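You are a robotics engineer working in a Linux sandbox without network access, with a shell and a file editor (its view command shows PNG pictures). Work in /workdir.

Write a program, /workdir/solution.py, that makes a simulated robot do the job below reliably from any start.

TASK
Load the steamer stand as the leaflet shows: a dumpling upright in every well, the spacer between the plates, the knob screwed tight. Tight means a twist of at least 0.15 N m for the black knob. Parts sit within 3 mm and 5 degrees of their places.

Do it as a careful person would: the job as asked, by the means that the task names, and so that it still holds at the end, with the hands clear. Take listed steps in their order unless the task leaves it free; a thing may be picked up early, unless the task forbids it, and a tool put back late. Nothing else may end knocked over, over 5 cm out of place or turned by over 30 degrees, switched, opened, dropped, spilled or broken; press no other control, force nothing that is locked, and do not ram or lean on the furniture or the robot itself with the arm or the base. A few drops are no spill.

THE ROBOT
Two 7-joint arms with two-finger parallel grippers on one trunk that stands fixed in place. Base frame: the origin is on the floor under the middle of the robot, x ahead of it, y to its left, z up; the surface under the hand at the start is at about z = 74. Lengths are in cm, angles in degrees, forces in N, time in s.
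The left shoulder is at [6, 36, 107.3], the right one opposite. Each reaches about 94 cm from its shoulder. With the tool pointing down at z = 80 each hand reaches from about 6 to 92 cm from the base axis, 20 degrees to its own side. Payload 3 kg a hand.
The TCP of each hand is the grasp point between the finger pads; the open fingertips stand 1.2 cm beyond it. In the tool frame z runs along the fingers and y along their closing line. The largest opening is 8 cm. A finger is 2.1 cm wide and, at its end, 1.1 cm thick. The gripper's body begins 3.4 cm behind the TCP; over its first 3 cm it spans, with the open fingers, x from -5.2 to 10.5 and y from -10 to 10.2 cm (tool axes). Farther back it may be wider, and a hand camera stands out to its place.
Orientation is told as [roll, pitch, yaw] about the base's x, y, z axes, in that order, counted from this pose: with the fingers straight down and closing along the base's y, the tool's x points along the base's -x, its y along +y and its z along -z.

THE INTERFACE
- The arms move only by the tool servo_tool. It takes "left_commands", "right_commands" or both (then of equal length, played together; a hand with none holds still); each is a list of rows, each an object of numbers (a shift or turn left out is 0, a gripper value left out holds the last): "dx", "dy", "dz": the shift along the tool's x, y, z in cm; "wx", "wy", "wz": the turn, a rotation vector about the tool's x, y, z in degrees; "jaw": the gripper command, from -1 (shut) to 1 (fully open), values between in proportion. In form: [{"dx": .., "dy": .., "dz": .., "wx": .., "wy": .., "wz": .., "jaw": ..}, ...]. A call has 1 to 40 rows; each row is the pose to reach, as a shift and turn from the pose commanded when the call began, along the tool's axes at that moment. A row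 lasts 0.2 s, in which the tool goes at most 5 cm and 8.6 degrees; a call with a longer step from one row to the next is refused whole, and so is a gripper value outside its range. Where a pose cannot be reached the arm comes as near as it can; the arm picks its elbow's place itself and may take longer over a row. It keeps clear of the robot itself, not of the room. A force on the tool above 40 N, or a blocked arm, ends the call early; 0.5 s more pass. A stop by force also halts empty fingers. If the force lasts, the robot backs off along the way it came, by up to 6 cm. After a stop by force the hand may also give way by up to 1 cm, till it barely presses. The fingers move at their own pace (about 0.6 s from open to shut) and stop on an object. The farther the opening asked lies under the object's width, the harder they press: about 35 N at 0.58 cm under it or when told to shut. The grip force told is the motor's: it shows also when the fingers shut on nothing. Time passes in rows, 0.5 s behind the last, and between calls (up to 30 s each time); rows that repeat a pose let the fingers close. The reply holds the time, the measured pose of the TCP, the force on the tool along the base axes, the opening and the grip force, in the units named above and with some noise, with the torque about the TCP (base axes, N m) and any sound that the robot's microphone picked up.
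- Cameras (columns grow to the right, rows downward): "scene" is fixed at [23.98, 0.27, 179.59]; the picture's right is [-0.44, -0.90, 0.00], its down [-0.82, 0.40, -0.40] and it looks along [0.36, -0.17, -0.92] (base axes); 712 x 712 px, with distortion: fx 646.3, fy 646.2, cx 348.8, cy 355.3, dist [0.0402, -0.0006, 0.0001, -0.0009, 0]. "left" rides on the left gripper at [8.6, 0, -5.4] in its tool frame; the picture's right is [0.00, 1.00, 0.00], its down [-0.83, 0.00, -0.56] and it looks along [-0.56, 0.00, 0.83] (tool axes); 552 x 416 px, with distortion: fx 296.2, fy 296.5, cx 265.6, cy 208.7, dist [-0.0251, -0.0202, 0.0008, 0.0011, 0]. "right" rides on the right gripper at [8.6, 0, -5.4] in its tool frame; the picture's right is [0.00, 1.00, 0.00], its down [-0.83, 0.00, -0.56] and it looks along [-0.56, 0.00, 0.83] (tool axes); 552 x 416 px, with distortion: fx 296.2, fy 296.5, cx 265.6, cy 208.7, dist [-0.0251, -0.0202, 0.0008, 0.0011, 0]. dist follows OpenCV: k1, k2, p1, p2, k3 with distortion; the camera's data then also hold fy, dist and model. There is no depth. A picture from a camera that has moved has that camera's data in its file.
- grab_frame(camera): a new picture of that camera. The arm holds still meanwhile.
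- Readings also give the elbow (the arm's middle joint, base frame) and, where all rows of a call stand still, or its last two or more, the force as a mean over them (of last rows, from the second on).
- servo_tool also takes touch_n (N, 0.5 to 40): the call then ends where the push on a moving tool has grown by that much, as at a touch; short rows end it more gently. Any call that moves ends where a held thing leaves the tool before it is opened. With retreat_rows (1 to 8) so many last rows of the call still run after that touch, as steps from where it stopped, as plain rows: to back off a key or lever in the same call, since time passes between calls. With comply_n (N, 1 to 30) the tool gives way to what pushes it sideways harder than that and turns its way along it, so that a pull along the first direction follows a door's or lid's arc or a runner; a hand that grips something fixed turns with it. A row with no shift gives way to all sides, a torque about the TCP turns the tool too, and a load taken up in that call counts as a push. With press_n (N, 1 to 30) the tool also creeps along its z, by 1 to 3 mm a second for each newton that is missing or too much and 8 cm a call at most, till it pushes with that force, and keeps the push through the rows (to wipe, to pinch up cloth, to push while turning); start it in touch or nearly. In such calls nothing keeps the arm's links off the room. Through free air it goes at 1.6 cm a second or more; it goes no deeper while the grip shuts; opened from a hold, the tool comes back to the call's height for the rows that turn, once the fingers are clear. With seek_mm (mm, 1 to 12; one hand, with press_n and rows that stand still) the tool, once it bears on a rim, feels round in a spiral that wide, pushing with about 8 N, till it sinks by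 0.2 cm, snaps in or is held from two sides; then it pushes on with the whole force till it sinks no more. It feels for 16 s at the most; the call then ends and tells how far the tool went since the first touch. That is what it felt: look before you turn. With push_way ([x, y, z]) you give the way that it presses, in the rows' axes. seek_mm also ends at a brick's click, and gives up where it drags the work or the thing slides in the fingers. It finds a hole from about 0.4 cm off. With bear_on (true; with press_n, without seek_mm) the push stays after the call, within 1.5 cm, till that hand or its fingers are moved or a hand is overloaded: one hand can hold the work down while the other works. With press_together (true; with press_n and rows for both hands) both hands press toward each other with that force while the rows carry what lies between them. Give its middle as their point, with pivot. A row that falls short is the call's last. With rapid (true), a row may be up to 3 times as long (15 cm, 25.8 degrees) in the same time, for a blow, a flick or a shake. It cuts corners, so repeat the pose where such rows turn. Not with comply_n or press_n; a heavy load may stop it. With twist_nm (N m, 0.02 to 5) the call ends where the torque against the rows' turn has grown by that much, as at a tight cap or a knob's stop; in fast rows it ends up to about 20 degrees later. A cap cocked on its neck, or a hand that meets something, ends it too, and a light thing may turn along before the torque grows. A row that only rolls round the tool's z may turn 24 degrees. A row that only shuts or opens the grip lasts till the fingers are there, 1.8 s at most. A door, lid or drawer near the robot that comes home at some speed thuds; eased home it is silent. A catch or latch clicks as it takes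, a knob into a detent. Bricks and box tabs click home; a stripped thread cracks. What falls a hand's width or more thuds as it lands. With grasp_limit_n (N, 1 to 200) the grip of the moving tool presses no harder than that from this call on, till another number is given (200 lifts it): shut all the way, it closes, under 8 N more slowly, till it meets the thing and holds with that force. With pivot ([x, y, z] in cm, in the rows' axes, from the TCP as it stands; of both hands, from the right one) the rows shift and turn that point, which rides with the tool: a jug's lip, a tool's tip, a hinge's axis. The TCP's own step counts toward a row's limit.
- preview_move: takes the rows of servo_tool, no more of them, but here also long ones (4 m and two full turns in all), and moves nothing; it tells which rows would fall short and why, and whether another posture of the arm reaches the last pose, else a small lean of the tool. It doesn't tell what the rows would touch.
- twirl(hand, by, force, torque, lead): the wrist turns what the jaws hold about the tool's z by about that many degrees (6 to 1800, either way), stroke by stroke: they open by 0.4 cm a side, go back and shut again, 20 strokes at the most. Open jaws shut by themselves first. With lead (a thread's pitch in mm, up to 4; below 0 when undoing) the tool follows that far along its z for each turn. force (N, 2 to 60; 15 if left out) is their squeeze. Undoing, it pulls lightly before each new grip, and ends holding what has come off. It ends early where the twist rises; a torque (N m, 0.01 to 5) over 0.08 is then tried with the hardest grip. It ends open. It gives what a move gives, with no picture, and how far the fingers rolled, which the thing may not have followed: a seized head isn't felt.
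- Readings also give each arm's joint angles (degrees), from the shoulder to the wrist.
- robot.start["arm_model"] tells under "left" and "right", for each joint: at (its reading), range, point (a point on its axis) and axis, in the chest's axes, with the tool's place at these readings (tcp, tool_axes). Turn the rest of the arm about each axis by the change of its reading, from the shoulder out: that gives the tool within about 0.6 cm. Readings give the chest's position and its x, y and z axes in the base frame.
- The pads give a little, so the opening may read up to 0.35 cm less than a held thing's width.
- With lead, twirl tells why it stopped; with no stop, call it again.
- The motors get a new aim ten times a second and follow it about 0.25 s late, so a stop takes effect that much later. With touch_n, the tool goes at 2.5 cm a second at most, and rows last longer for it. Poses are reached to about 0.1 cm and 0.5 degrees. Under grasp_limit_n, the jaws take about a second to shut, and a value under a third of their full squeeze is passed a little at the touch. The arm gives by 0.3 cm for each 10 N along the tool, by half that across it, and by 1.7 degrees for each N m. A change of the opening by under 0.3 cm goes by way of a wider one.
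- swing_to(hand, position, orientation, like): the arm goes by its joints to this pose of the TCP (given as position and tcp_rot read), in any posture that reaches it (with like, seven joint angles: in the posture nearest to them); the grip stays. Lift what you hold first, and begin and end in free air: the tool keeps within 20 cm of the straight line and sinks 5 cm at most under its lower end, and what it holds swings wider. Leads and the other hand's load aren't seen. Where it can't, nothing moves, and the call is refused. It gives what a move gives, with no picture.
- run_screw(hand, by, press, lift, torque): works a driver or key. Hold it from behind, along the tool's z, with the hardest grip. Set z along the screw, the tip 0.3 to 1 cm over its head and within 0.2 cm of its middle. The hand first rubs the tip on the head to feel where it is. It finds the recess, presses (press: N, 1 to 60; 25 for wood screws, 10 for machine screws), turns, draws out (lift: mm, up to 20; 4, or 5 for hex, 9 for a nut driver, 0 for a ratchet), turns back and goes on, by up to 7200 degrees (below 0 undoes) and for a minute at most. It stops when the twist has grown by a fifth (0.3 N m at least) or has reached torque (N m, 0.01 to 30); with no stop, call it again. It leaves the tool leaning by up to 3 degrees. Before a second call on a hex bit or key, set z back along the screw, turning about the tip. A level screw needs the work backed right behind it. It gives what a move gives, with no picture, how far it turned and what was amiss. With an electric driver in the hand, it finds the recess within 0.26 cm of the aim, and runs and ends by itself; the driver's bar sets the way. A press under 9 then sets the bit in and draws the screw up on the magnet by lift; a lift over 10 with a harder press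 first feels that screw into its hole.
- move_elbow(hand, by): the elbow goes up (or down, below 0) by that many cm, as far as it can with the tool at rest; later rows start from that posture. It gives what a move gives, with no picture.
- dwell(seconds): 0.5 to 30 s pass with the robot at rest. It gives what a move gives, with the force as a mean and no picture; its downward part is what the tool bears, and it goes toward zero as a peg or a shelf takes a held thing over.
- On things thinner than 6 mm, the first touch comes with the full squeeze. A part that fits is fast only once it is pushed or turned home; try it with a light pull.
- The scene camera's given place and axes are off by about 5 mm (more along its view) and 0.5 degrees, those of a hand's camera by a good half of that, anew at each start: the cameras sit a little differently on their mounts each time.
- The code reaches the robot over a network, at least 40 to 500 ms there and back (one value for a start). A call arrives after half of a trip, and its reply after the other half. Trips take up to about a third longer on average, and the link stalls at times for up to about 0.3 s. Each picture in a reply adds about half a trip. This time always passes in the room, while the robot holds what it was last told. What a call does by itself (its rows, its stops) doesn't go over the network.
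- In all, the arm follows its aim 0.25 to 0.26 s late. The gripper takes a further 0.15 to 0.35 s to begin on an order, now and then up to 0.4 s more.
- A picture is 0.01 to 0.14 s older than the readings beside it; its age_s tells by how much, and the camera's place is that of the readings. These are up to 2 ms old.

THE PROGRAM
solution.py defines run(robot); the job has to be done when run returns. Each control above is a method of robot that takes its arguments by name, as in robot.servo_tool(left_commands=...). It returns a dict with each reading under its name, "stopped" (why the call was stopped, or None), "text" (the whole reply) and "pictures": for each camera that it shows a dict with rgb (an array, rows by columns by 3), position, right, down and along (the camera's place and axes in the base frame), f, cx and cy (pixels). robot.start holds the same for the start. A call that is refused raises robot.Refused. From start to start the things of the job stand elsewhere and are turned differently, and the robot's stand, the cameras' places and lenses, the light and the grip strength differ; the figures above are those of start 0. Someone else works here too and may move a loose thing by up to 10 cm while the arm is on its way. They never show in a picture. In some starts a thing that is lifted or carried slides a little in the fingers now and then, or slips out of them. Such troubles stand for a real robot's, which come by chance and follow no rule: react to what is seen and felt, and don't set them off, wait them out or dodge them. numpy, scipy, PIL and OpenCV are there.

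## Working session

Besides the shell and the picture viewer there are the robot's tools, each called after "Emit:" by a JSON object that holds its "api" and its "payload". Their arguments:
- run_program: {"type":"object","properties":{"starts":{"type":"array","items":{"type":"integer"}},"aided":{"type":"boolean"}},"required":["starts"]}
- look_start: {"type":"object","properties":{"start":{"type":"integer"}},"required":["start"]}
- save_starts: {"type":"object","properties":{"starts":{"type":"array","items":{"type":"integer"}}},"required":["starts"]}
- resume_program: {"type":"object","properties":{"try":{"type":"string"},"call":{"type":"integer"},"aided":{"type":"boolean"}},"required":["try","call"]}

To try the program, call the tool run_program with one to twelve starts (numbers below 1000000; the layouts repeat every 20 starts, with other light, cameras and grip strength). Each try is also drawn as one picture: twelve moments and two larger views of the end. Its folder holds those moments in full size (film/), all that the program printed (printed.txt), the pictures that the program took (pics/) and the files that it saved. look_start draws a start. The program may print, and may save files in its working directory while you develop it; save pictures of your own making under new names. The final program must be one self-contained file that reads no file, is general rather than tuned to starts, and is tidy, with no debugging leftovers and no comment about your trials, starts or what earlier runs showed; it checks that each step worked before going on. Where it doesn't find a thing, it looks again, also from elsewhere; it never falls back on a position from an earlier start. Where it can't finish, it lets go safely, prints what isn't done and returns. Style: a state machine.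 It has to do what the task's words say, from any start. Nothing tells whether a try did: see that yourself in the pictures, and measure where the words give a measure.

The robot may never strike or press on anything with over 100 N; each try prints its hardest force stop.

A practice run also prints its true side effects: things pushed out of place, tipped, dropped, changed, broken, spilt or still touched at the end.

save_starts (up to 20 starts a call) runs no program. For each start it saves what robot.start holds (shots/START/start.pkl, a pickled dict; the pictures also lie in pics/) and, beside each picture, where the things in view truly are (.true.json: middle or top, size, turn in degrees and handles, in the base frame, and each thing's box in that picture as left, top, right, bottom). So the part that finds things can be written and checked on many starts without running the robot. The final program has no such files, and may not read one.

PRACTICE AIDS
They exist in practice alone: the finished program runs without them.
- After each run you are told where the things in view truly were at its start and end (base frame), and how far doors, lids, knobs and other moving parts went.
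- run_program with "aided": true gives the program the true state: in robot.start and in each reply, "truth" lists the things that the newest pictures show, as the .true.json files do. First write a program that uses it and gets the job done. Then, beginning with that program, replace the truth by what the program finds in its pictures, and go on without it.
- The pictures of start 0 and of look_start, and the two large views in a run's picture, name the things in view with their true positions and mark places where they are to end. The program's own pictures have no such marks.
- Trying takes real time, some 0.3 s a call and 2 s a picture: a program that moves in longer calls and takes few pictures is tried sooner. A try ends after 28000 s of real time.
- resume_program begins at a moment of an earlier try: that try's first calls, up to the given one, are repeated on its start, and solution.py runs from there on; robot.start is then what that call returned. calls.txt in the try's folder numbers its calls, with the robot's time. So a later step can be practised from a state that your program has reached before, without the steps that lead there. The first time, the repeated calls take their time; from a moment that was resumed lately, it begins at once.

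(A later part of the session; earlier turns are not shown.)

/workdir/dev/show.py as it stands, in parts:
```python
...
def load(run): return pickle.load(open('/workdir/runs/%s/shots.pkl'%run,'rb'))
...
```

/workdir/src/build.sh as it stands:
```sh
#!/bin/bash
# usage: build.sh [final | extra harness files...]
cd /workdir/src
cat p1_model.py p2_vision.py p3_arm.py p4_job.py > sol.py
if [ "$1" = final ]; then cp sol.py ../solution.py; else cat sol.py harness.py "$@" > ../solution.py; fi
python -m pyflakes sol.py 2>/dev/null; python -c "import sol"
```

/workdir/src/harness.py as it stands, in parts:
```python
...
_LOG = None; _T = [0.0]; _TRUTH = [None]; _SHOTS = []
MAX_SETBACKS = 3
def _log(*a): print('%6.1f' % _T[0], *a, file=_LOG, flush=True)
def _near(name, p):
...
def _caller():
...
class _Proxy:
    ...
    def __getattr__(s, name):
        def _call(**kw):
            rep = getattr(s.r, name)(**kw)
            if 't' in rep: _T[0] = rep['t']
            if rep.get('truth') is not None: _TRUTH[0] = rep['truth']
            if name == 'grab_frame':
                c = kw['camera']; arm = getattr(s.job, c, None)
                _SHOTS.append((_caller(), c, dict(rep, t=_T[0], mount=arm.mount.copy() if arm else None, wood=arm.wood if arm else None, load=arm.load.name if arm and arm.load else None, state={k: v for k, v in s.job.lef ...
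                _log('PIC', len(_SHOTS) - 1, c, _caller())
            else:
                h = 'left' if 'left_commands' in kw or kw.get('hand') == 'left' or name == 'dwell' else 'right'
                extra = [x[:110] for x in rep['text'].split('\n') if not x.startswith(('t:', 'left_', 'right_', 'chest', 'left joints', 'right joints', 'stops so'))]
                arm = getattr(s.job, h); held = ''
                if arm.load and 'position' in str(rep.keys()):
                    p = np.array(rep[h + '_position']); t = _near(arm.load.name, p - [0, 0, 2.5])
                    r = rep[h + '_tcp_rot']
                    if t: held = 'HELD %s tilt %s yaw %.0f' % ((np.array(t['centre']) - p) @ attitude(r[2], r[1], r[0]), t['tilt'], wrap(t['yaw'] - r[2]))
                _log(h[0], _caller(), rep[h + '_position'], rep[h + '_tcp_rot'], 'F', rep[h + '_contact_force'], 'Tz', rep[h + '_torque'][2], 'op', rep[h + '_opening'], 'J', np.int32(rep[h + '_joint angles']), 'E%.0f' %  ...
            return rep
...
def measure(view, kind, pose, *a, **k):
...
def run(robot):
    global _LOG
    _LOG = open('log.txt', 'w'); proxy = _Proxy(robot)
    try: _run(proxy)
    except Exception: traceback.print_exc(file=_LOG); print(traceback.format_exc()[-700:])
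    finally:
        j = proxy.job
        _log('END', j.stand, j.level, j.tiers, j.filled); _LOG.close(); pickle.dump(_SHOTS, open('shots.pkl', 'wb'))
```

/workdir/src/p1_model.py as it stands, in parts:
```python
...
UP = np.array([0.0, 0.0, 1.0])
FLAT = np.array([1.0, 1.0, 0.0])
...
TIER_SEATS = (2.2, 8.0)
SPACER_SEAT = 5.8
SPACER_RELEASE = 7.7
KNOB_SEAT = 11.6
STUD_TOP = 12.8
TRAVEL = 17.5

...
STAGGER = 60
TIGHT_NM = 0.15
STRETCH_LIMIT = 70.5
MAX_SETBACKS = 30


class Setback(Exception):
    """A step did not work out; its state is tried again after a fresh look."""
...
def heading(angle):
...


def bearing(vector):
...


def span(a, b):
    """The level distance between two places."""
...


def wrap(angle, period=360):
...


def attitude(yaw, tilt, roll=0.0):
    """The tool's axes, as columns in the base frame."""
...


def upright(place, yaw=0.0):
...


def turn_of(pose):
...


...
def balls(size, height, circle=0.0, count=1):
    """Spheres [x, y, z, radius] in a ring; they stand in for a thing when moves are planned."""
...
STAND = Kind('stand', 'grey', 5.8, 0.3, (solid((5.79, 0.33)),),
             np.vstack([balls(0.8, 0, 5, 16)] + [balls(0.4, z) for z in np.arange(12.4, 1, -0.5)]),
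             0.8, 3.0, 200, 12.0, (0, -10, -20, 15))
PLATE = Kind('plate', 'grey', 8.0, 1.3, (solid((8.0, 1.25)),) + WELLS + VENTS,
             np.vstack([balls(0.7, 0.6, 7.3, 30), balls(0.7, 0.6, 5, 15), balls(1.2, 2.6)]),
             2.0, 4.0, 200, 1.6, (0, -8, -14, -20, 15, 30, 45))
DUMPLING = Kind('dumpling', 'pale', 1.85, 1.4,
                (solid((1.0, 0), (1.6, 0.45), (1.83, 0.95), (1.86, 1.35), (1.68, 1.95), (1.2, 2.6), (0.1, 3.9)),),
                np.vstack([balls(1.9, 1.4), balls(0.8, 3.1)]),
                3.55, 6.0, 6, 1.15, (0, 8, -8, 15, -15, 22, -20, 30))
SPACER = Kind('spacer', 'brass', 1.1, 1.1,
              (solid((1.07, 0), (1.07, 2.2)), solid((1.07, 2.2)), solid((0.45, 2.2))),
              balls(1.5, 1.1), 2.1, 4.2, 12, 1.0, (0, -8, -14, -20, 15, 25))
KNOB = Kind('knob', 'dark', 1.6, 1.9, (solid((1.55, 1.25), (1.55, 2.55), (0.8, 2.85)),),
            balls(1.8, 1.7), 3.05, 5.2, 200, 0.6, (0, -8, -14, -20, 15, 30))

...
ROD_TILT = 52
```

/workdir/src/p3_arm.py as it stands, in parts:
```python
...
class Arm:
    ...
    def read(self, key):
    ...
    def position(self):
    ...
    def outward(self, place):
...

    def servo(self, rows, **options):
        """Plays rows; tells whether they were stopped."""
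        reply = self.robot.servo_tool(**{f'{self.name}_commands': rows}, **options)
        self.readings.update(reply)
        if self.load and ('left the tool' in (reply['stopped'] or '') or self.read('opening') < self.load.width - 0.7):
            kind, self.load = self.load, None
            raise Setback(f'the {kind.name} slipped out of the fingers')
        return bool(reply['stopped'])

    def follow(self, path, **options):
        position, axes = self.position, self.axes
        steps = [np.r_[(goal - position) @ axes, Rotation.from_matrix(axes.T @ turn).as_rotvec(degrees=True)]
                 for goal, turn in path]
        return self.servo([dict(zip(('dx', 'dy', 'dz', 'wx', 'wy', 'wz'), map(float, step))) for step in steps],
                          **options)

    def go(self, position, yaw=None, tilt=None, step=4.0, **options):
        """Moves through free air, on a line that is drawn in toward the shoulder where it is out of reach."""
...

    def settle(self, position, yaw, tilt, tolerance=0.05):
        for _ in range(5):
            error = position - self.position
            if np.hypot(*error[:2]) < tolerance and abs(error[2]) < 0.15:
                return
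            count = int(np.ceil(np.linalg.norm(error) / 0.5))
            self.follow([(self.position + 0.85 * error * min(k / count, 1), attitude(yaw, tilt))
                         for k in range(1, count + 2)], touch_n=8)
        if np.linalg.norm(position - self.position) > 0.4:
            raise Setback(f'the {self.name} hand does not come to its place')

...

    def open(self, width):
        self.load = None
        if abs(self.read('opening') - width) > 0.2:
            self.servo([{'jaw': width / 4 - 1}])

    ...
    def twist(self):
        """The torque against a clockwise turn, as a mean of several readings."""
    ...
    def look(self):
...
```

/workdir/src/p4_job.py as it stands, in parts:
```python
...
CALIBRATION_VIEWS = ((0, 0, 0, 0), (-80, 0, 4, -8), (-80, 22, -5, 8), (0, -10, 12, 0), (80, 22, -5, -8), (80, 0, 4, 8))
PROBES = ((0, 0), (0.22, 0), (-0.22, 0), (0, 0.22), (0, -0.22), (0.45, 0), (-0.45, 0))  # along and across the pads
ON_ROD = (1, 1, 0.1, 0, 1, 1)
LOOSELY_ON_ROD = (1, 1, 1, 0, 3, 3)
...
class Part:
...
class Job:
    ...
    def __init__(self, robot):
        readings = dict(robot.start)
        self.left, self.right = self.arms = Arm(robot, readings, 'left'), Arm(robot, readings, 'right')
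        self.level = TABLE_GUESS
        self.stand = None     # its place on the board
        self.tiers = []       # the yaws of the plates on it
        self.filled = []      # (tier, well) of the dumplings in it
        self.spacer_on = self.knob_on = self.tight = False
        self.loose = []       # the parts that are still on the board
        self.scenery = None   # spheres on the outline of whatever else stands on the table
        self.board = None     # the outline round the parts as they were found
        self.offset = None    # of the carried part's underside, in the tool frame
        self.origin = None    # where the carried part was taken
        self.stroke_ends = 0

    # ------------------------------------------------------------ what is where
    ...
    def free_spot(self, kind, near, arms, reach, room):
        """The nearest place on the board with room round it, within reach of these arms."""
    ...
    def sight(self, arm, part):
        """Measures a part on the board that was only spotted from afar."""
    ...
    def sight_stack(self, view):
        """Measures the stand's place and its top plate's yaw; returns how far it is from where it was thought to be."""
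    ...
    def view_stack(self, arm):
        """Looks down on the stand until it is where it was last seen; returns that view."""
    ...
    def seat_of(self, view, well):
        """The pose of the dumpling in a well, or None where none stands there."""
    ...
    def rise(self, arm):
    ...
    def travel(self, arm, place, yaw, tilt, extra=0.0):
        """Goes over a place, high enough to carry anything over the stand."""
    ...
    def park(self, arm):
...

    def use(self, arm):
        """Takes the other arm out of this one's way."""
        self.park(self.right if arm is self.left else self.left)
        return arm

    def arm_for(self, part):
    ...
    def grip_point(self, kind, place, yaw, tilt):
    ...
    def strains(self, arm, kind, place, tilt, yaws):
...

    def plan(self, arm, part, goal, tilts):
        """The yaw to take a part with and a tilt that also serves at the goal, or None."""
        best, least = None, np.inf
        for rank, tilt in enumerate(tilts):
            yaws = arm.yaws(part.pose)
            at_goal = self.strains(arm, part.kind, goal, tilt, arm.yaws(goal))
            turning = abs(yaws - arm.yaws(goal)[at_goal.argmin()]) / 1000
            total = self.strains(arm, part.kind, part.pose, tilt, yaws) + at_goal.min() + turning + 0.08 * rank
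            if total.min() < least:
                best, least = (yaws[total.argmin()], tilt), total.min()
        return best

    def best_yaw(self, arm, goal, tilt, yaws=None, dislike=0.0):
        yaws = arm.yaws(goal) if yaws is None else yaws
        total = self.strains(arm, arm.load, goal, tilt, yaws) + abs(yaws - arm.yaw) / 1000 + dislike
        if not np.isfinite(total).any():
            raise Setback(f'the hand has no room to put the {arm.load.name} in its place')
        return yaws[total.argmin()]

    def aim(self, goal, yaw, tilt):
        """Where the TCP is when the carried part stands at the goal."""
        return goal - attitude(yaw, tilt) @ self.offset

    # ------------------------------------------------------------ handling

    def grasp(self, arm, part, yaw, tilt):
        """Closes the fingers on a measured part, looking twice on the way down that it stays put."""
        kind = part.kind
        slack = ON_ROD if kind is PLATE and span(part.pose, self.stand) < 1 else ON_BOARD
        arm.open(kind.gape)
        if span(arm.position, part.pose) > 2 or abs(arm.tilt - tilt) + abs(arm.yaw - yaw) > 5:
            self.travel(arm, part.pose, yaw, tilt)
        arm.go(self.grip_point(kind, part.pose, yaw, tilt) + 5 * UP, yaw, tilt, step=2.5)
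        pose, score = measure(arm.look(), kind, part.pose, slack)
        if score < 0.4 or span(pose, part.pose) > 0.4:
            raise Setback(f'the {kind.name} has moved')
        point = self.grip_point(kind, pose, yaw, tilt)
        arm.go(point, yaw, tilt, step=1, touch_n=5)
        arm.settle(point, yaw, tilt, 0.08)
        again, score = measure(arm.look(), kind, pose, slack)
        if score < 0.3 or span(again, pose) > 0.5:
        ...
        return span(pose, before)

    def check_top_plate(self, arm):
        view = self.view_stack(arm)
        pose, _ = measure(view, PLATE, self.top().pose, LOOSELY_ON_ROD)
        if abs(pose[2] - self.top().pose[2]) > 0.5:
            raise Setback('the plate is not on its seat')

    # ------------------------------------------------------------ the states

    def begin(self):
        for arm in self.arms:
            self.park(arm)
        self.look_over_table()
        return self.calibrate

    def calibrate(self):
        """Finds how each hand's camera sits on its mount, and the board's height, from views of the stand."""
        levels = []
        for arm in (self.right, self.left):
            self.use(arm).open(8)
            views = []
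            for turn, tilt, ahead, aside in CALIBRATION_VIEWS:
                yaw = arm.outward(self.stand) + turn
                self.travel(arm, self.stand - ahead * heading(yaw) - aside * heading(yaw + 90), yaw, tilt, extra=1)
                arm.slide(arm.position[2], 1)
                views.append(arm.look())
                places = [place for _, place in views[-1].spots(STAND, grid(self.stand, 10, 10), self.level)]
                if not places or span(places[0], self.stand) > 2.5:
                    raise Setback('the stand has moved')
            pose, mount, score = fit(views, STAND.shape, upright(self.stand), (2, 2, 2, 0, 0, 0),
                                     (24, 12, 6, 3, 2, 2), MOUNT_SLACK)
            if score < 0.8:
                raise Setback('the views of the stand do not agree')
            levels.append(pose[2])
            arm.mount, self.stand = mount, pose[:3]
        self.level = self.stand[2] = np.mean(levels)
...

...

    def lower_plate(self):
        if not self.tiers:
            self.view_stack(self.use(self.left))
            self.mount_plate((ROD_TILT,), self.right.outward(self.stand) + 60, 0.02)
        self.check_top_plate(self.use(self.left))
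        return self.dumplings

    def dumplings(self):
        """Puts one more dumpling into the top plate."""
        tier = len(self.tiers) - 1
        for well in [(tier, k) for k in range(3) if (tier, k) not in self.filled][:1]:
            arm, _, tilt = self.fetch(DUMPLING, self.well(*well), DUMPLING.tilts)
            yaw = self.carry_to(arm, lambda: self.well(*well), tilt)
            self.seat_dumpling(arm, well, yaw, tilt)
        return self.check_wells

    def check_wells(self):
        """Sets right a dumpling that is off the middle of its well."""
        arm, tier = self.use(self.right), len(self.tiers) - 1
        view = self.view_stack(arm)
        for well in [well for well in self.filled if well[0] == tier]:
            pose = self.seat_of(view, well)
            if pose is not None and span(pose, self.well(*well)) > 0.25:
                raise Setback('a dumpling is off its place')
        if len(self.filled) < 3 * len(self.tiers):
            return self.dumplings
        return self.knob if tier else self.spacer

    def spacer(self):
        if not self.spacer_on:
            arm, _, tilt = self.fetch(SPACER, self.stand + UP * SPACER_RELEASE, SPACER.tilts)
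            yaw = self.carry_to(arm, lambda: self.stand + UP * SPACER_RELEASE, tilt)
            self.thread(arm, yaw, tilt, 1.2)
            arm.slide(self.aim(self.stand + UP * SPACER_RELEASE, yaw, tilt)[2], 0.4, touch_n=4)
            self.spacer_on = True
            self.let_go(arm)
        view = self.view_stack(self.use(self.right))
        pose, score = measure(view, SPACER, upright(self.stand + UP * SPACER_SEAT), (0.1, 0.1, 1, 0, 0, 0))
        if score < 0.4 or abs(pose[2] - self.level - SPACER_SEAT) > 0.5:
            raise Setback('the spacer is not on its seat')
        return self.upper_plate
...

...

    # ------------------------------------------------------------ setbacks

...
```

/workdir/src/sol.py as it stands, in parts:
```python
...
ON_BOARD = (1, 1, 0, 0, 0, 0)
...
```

```bash
cd /workdir/src; python - <<'E'
s=open('p3_arm.py').read()
a=s.index("    def servo(self"); b=s.index("    def follow(")
s=s[:a]+'''    def servo(self, rows, **options):
        """Plays rows; tells whether they were stopped."""
        reply = self.robot.servo_tool(**{f'{self.name}_commands': rows}, **options)
        self.readings.update(reply)
        if self.load and ('left the tool' in (reply['stopped'] or '') or self.read('finger_force') < 1.5
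                          or self.read('opening') < self.load.width - 0.7):
            kind, self.load = self.load, None
            raise Setback(f'the {kind.name} slipped out of the fingers')
        return bool(reply['stopped'])

'''+s[b:]
a=s.index("    def settle(self"); b=s.index("    def open(self")
s=s[:a]+'''    def settle(self, goal, offset=(0, 0, 0), tolerance=0.06):
        """Brings a point of the tool frame to a goal nearby, closer than one move does."""
        for _ in range(4):
            error = goal - self.position - self.axes @ offset
            if np.hypot(*error[:2]) < tolerance and abs(error[2]) < 0.15:
                return
            count = int(np.ceil(np.linalg.norm(error) / 0.5))
            self.follow([(self.position + 0.85 * error * min(k / count, 1), self.axes) for k in range(1, count + 2)],
                        touch_n=8)
        if np.linalg.norm(goal - self.position - self.axes @ offset) > 0.4:
            raise Setback(f'the {self.name} hand does not come to its place')

    def slide(self, rise, step, **options):
        """Moves straight up or down; tells whether it was stopped on the way."""
        count = int(np.clip(np.ceil(abs(rise) / step), 1, 40))
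        return self.follow([(self.position + UP * rise * k / count, self.axes) for k in range(1, count + 1)], **options)

    def seek(self):
        """Presses down lightly and feels round until the load drops in."""
        self.servo([{}] * 3, press_n=3, seek_mm=6, push_way=(-UP @ self.axes).tolist())

    def roll(self, angle, pace=22, **options):
        """Turns about the tool's axis, clockwise from above; tells whether it was stopped on the way."""
        count = int(np.ceil(abs(angle) / pace))
        return self.servo([{'wz': float(angle * min(k / count, 1))} for k in range(1, count + 3)], **options)

'''+s[b:]
open('p3_arm.py','w').write(s)

s=open('p1_model.py').read()
s=s.replace("balls(1.8, 1.7), 3.05, 5.2, 200, 0.6,","balls(1.8, 1.7), 3.05, 5.0, 200, 0.9,")
s=s.replace("KNOB_SEAT = 11.6\n","KNOB_SEAT = 11.6\nKNOB_GRIP = 14.0\n")
open('p1_model.py','w').write(s)

s=open('p4_job.py').read()
s=s.replace("PROBES = ((0, 0), (0.22, 0), (-0.22, 0), (0, 0.22), (0, -0.22), (0.45, 0), (-0.45, 0))  # along and across the pads\n","")
s=s.replace("self.spacer_on = self.knob_on = self.tight = False","self.spacer_on = self.knob_on = self.tight = False\n        self.strokes = 0      # on the knob")
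s=s.replace("        self.stroke_ends = 0\n","")
a=s.index("    def plan(self"); b=s.index("    # ------------------------------------------------------------ the states")
s=s[:a]+'''    def plan(self, arm, part, goal, tilts):
        """The yaw to take a part with and a tilt that also serves at the goal, or None."""
        best, least = None, np.inf
        here, there = arm.yaws(part.pose), arm.yaws(goal)
        turns = there - here[:, None]
        detours = abs(turns) / 1000
        if len(goal) > 3:
            detours[abs(wrap(part.pose[3] + turns - goal[3], 120)) > 5] = np.inf
        for rank, tilt in enumerate(tilts):
            total = self.strains(arm, part.kind, part.pose, tilt, here) + 0.08 * rank
            total += (self.strains(arm, part.kind, goal, tilt, there) + detours).min(axis=1)
            if total.min() < least:
                best, least = (here[total.argmin()], tilt), total.min()
        return best

    def best_yaw(self, arm, goal, yaws=None):
        """The yaw to put the carried part down with."""
        yaws = arm.yaws(goal) if yaws is None else yaws
        total = self.strains(arm, arm.load, goal, self.tilt, yaws) + abs(yaws - arm.yaw) / 1000
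        if not np.isfinite(total).any():
            raise Setback(f'the hand has no room to put the {arm.load.name} in its place')
        return yaws[total.argmin()]

    def aim(self, goal, yaw):
        """Where the TCP is when the carried part stands at the goal."""
        return goal - attitude(yaw, self.tilt) @ self.offset

    def height_of_load(self, arm):
        return (arm.position + arm.axes @ self.offset)[2] - self.level

    # ------------------------------------------------------------ handling

    def grasp(self, arm, part, yaw, tilt):
        """Closes the fingers on a measured part, looking twice on the way down that it stays put."""
        kind = part.kind
        slack = ON_ROD if kind is PLATE and span(part.pose, self.stand) < 1 else ON_BOARD
        arm.open(kind.gape)
        if span(arm.position, part.pose) > 2 or abs(arm.tilt - tilt) + abs(arm.yaw - yaw) > 5:
            self.travel(arm, part.pose, yaw, tilt)
        arm.go(self.grip_point(kind, part.pose, yaw, tilt) + 5 * UP, yaw, tilt, step=2.5)
        pose, score = measure(arm.look(), kind, part.pose, slack)
        if score < 0.4 or span(pose, part.pose) > 0.4:
            raise Setback(f'the {kind.name} has moved')
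        point = self.grip_point(kind, pose, yaw, tilt)
        arm.go(point, yaw, tilt, step=1, touch_n=5)
        arm.settle(point, tolerance=0.1)
        again, score = measure(arm.look(), kind, pose, slack)
        if score < 0.3 or span(again, pose) > 0.5:
            raise Setback(f'the {kind.name} is not between the fingers')
        arm.grip(kind)
        part.pose, self.origin, self.tilt = pose, pose[:3], tilt
        self.offset = (pose[:3] - arm.position) @ arm.axes * [1, 0, 1]

    def take(self, arm, part, goal, tilts):
        """Measures a part on the board and grasps it so that it can go to the goal; tells whether there is a way."""
        grip = self.plan(arm, part, goal[:3], tilts)
        if grip:
            self.use(arm).open(part.kind.gape)
            self.travel(arm, part.pose, grip[0], min(grip[1], 15))
            self.sight(arm, part)
            grip = self.plan(arm, part, goal, tilts)
        if grip:
            self.grasp(arm, part, *grip)
            self.loose = [other for other in self.loose if other is not part]
        return bool(grip)

    def fetch(self, kind, goal, tilts):
        """Takes the handiest part of this kind; returns the arm and the part."""
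        parts = [part for part in self.loose if part.kind is kind]
        if not parts:
            raise Setback(f'no {kind.name} is in view')
        parts.sort(key=lambda part: span(part.pose, self.arm_for(part).shoulder if kind is PLATE else self.stand))
        for part in parts:
            if self.take(self.arm_for(part), part, goal, tilts):
                return self.arm_for(part), part
        arm = self.arm_for(parts[0])
        self.shift(arm, parts[0], self.free_spot(kind, parts[0].pose, [arm], 66, max(kind.radius + 2, 7)))
        raise Setback(f'the {kind.name} had to be brought to a better place first')

    def shift(self, arm, part, spot):
        """Moves a part to another place on the board."""
        if not self.take(arm, part, spot, part.kind.tilts):
            raise Setback(f'the hand cannot get at the {part.kind.name}')
        self.set_down(arm, spot)

    def set_down(self, arm, spot):
        if arm.load is STAND:
            yaw = arm.yaw
            arm.slide(0.7 if span(spot, self.origin) < 6 else 4.5, 0.7)
            arm.go(self.aim(spot, yaw) * FLAT + UP * arm.position[2], step=1)
            self.stand = spot
        else:
            yaw = self.best_yaw(arm, spot)
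            self.travel(arm, self.aim(spot, yaw), yaw, self.tilt)
            arm.go(self.aim(spot, yaw) + 3 * UP, step=2)
        arm.slide(-self.height_of_load(arm) - 0.8, 0.25, touch_n=2)
        self.let_go(arm)

    def let_go(self, arm):
        arm.open(arm.load.gape)
        self.rise(arm)

    def carry_to(self, arm, goal_of, yaws=None):
        """Carries a small part over its goal, looking until the stand is found at rest."""
        for _ in range(5):
            yaw = self.best_yaw(arm, goal_of(), yaws)
            self.travel(arm, self.aim(goal_of(), yaw), yaw, self.tilt)
            if self.sight_stack(arm.look()) < 0.5:
                return
        raise Setback('the stand does not come to rest')

    def thread(self, arm, depth):
        """Brings the carried part's bore at least this deep over the stud, feeling round if it meets the stud's end."""
        arm.settle(self.stand + UP * (STUD_TOP + 0.7), self.offset)
        arm.slide(-0.7 - depth - 0.6, 0.15, touch_n=3)
        if self.height_of_load(arm) > STUD_TOP - depth:
            arm.seek()
        if self.height_of_load(arm) > STUD_TOP - depth:
            raise Setback(f'the {arm.load.name} does not go onto the rod')

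    def seat_dumpling(self, arm, well):
        goal = self.well(*well)
        if self.height_of_load(arm) > goal[2] - self.level + 3:
            arm.go(self.aim(goal, arm.yaw) + 2.5 * UP, step=2, touch_n=4)
        arm.settle(goal + UP, self.offset)
        if not arm.slide(-1.7, 0.15, touch_n=1.2):
            raise Setback('the dumpling does not meet the well')
        self.filled.add(well)
        self.let_go(arm)

    def plate_in_hand(self, arm, offset, turn):
        """Measures the carried plate, given about how it is held; returns its offset and turn in the tool frame."""
        angles = Rotation.from_matrix(arm.axes @ turn).as_euler('zyx', degrees=True)
        pose, score = measure(arm.look(), PLATE, np.r_[arm.position + arm.axes @ offset, angles], LOOSELY_ON_ROD)
        if score < 0.5:
            raise Setback('the plate has slid in the fingers')
        return (pose[:3] - arm.position) @ arm.axes, arm.axes.T @ turn_of(pose).as_matrix()

    def watch_stand(self, watcher, before=None):
        """The stand's pose as the other hand sees it, which must be where it was before."""
        top = self.top()
        pose, score = measure(watcher.look(), top.kind, top.pose)
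        if score < 0.4 or span(pose, top.pose) > 0.6 or (before is not None and span(pose, before) > 0.15):
            raise Setback('the stand has moved')
        return pose

    def mount_plate(self, tilts, wells_toward):
        """Puts a plate on the rod with a well toward a direction. The other hand watches the stand meanwhile."""
        seat = TIER_SEATS[len(self.tiers)]
        arm, plate = self.fetch(PLATE, upright(self.stand + UP * seat, wells_toward), tilts)
        taken, turn = self.plate_in_hand(arm, self.offset, arm.axes.T @ turn_of(plate.pose).as_matrix())
        yaws = arm.yaws(self.stand)
        astray = wrap(plate.pose[3] + yaws - arm.yaw - wells_toward, 120)
        yaw = self.best_yaw(arm, self.stand + UP * seat, (yaws - astray)[abs(astray) <= 5])
        self.rise(arm)

        watcher = self.other(arm)
        watcher.go(self.stand + 28 * heading(100 * watcher.side) + 22 * UP, -80 * watcher.side, -15)
        watched = self.watch_stand(watcher)
        self.travel(arm, self.aim(self.stand, yaw), yaw, self.tilt)
        now, turn = self.plate_in_hand(arm, taken, turn)
        self.offset = self.offset + now - taken
        axes = arm.axes @ turn
        self.tilt = arm.tilt - np.degrees(np.arcsin(axes[:, 2] @ heading(yaw)))
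        yaw = arm.yaw - wrap(bearing(axes[:, 0]) - wells_toward, 120)
        arm.go(self.aim(self.stand + UP * (STUD_TOP + 1.2), yaw), yaw, self.tilt)
        self.watch_stand(watcher, watched)

        self.thread(arm, 1.5)
        above = self.height_of_load(arm) - seat
        if above > 1:
            arm.slide(0.6 - above, 0.4, touch_n=6)
        arm.slide(seat - self.height_of_load(arm) - 0.5, 0.15, touch_n=2.5)
        if abs(self.height_of_load(arm) - seat) > 0.6:
            raise Setback('the plate does not go down to its seat')
        self.tiers.append(wells_toward)
        self.let_go(arm)
        self.park(watcher)

    def check_top_plate(self, arm):
        view = self.view_stack(arm)
        pose, _ = measure(view, PLATE, self.top().pose, LOOSELY_ON_ROD)
        if abs(pose[2] - self.top().pose[2]) > 0.5:
            raise Setback('the plate is not on its seat')

'''+s[b:]
s=s.replace("""    def use(self, arm):
        \"\"\"Takes the other arm out of this one's way.\"\"\"
        self.park(self.right if arm is self.left else self.left)
""","""    def other(self, arm):
        return self.right if arm is self.left else self.left

    def use(self, arm):
        \"\"\"Takes the other arm out of this one's way.\"\"\"
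        self.park(self.other(arm))
""")
s=s.replace("self.filled = []      # (tier, well)","self.filled = set()   # (tier, well)")
s=s.replace("        self.origin = None    # where the carried part was taken\n","        self.origin = None    # where the carried part was taken\n        self.tilt = None      # of the hand when the carried part is upright\n")
s=s.replace("arm.slide(arm.position[2], 1)","arm.slide(0, 1)")
a=s.index("    def lower_plate(self"); b=s.index("    # ------------------------------------------------------------ setbacks")
s=s[:a]+'''    def lower_plate(self):
        if not self.tiers:
            self.view_stack(self.use(self.left))
            self.mount_plate((ROD_TILT,), self.right.outward(self.stand) + 60)
        self.check_top_plate(self.use(self.left))
        return self.dumplings

    def dumplings(self):
        """Puts one more dumpling into the top plate."""
        tier = len(self.tiers) - 1
        for well in [(tier, k) for k in range(3) if (tier, k) not in self.filled][:1]:
            arm, _ = self.fetch(DUMPLING, self.well(*well), DUMPLING.tilts)
            self.carry_to(arm, lambda: self.well(*well))
            self.seat_dumpling(arm, well)
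        return self.check_wells

    def check_wells(self):
        """Sets right a dumpling that is off the middle of its well."""
        arm, tier = self.use(self.right), len(self.tiers) - 1
        view = self.view_stack(arm)
        for well in [well for well in self.filled if well[0] == tier]:
            pose = self.seat_of(view, well)
            if pose is None:
                raise Setback('a dumpling does not stand in its well')
            if span(pose, self.well(*well)) > 0.25:
                part = Part(DUMPLING, pose)
                self.grasp(arm, part, *self.plan(arm, part, pose[:3], DUMPLING.tilts))
                arm.slide(1, 0.5)
                self.seat_dumpling(arm, well)
                return self.check_wells
        if len(self.filled) < 3 * len(self.tiers):
            return self.dumplings
        return self.knob if tier else self.spacer

    def spacer(self):
        if not self.spacer_on:
            arm, _ = self.fetch(SPACER, self.stand + UP * SPACER_RELEASE, SPACER.tilts)
            self.carry_to(arm, lambda: self.stand + UP * SPACER_RELEASE)
            self.thread(arm, 1.0)
            arm.slide(SPACER_RELEASE - self.height_of_load(arm), 0.4, touch_n=4)
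            self.spacer_on = True
            self.let_go(arm)
        view = self.view_stack(self.use(self.right))
        pose, score = measure(view, SPACER, upright(self.stand + UP * SPACER_SEAT), (0.1, 0.1, 1, 0, 0, 0))
        if score < 0.4 or abs(pose[2] - self.level - SPACER_SEAT) > 0.5:
            raise Setback('the spacer is not on its seat')
        return self.upper_plate

    def upper_plate(self):
        if len(self.tiers) < 2:
            self.view_stack(self.use(self.left))
            self.mount_plate(PLATE.tilts[:4], self.tiers[0] + STAGGER)
        self.check_top_plate(self.use(self.left))
        return self.stagger

    def stagger(self):
        """Turns the upper plate until its wells stand between those of the lower one."""
        error = wrap(self.tiers[1] - self.tiers[0] - STAGGER, 120)
        if abs(error) < 2:
            return self.dumplings
        arm, plate = self.use(self.left), self.top()
        self.grasp(arm, plate, *self.plan(arm, plate, plate.pose[:3], (0, -8)))
        arm.slide(0.3, 0.3)
        arm.go(arm.position, arm.yaw - error)
        arm.slide(-0.7, 0.15, touch_n=2.5)
        self.let_go(arm)
        return self.upper_plate

    def knob(self):
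        """Sets the knob on the stud and turns it until its thread holds against a light pull."""
        arm, _ = self.fetch(KNOB, self.stand + UP * STUD_TOP, (0,))
        self.carry_to(arm, lambda: self.stand + UP * STUD_TOP, arm.yaws(self.stand)[-1:])
        self.thread(arm, 0.3)
        arm.roll(STROKE, press_n=3)
        if not arm.slide(1.0, 0.1, touch_n=5):
            raise Setback('the thread of the knob has not caught')
        self.knob_on = True
        arm.open(KNOB.gape)
        return self.screw

    def screw(self):
        """One stroke on the knob. Once it is seated, the hand presses so that the stand does not turn along."""
        self.strokes += 1
        if self.strokes > MAX_STROKES:
            raise Setback('the knob does not get tight')
        arm = self.use(self.left)
        yaw = arm.yaws(self.stand)[-1]
        arm.open(KNOB.gape)
        if span(arm.position, self.stand) < 1.5:
            arm.slide(self.level + KNOB_GRIP + 1.5 - arm.position[2], 1)
            arm.roll(arm.yaw - yaw)
        else:
            self.travel(arm, self.stand, yaw, 0)
        if self.sight_stack(arm.look()) > 1:
            raise Setback('the stand has moved')
        arm.go(self.stand + UP * KNOB_GRIP, yaw, 0, step=1, touch_n=5)
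        arm.settle(self.stand + UP * KNOB_GRIP, tolerance=0.1)
        arm.grip(KNOB)
        arm.load = None
        arm.roll(1, press_n=4)
        if arm.roll(STROKE, press_n=4, twist_nm=0.09):
            for push in range(12, 26, 2):
                if not self.tight and arm.yaw > yaw - STROKE - 15:
                    arm.roll(5, pace=2.5, press_n=push, bear_on=True)
                    self.tight = arm.twist() > 1.6 * TIGHT_NM
        arm.open(KNOB.gape)
        return self.finish if self.tight else self.screw

    def finish(self):
        view = self.view_stack(self.use(self.left))
        measure(view, KNOB, upright(self.stand + UP * KNOB_SEAT), (0.1, 0.1, 1, 0, 0, 0))
        for k in range(3):
            self.seat_of(view, (1, k))
        for arm in self.arms:
            self.park(arm)
        print('The steamer stand is loaded and its knob is tight.')
        return None

'''+s[b:]
open('p4_job.py','w').write(s)
s=open('p1_model.py').read()
s=s.replace("TIGHT_NM = 0.15\n","TIGHT_NM = 0.15\nSTROKE = 260\nMAX_STROKES = 16\n")
open('p1_model.py','w').write(s)
s=open('harness.py').read()
s=s.replace("""                _log(h[0], _caller(),""","""                if 'screw' in _caller() or 'finish' in _caller():
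                    k, st = (_near(n, np.array(rep[h + '_position'])) for n in ('knob', 'stand'))
                    if k and st: held += ' REL %.0f stand %.0f z %.1f' % (wrap(k['yaw'] - st['yaw']), st['yaw'], k['foot_top_z'][0])
                _log(h[0], _caller(),""")
s=s.replace("'op', rep[h + '_opening'],","'op', rep[h + '_opening'], 'ff', rep[h + '_finger_force'],")
s=s.replace("MAX_SETBACKS = 3","MAX_SETBACKS = 6")
s=s.replace("""        _log('END',""","""        _log('TRUTH', [(t['name'].split()[-1], t['centre'], t['yaw'], t['tilt']) for t in _TRUTH[0] or [] if 'tilt' in t])
        _log('END',""")
open('harness.py','w').write(s)
E
./build.sh; grep -n "stroke_ends\|knob_height" p4_job.py
```

```text
(no output)
```

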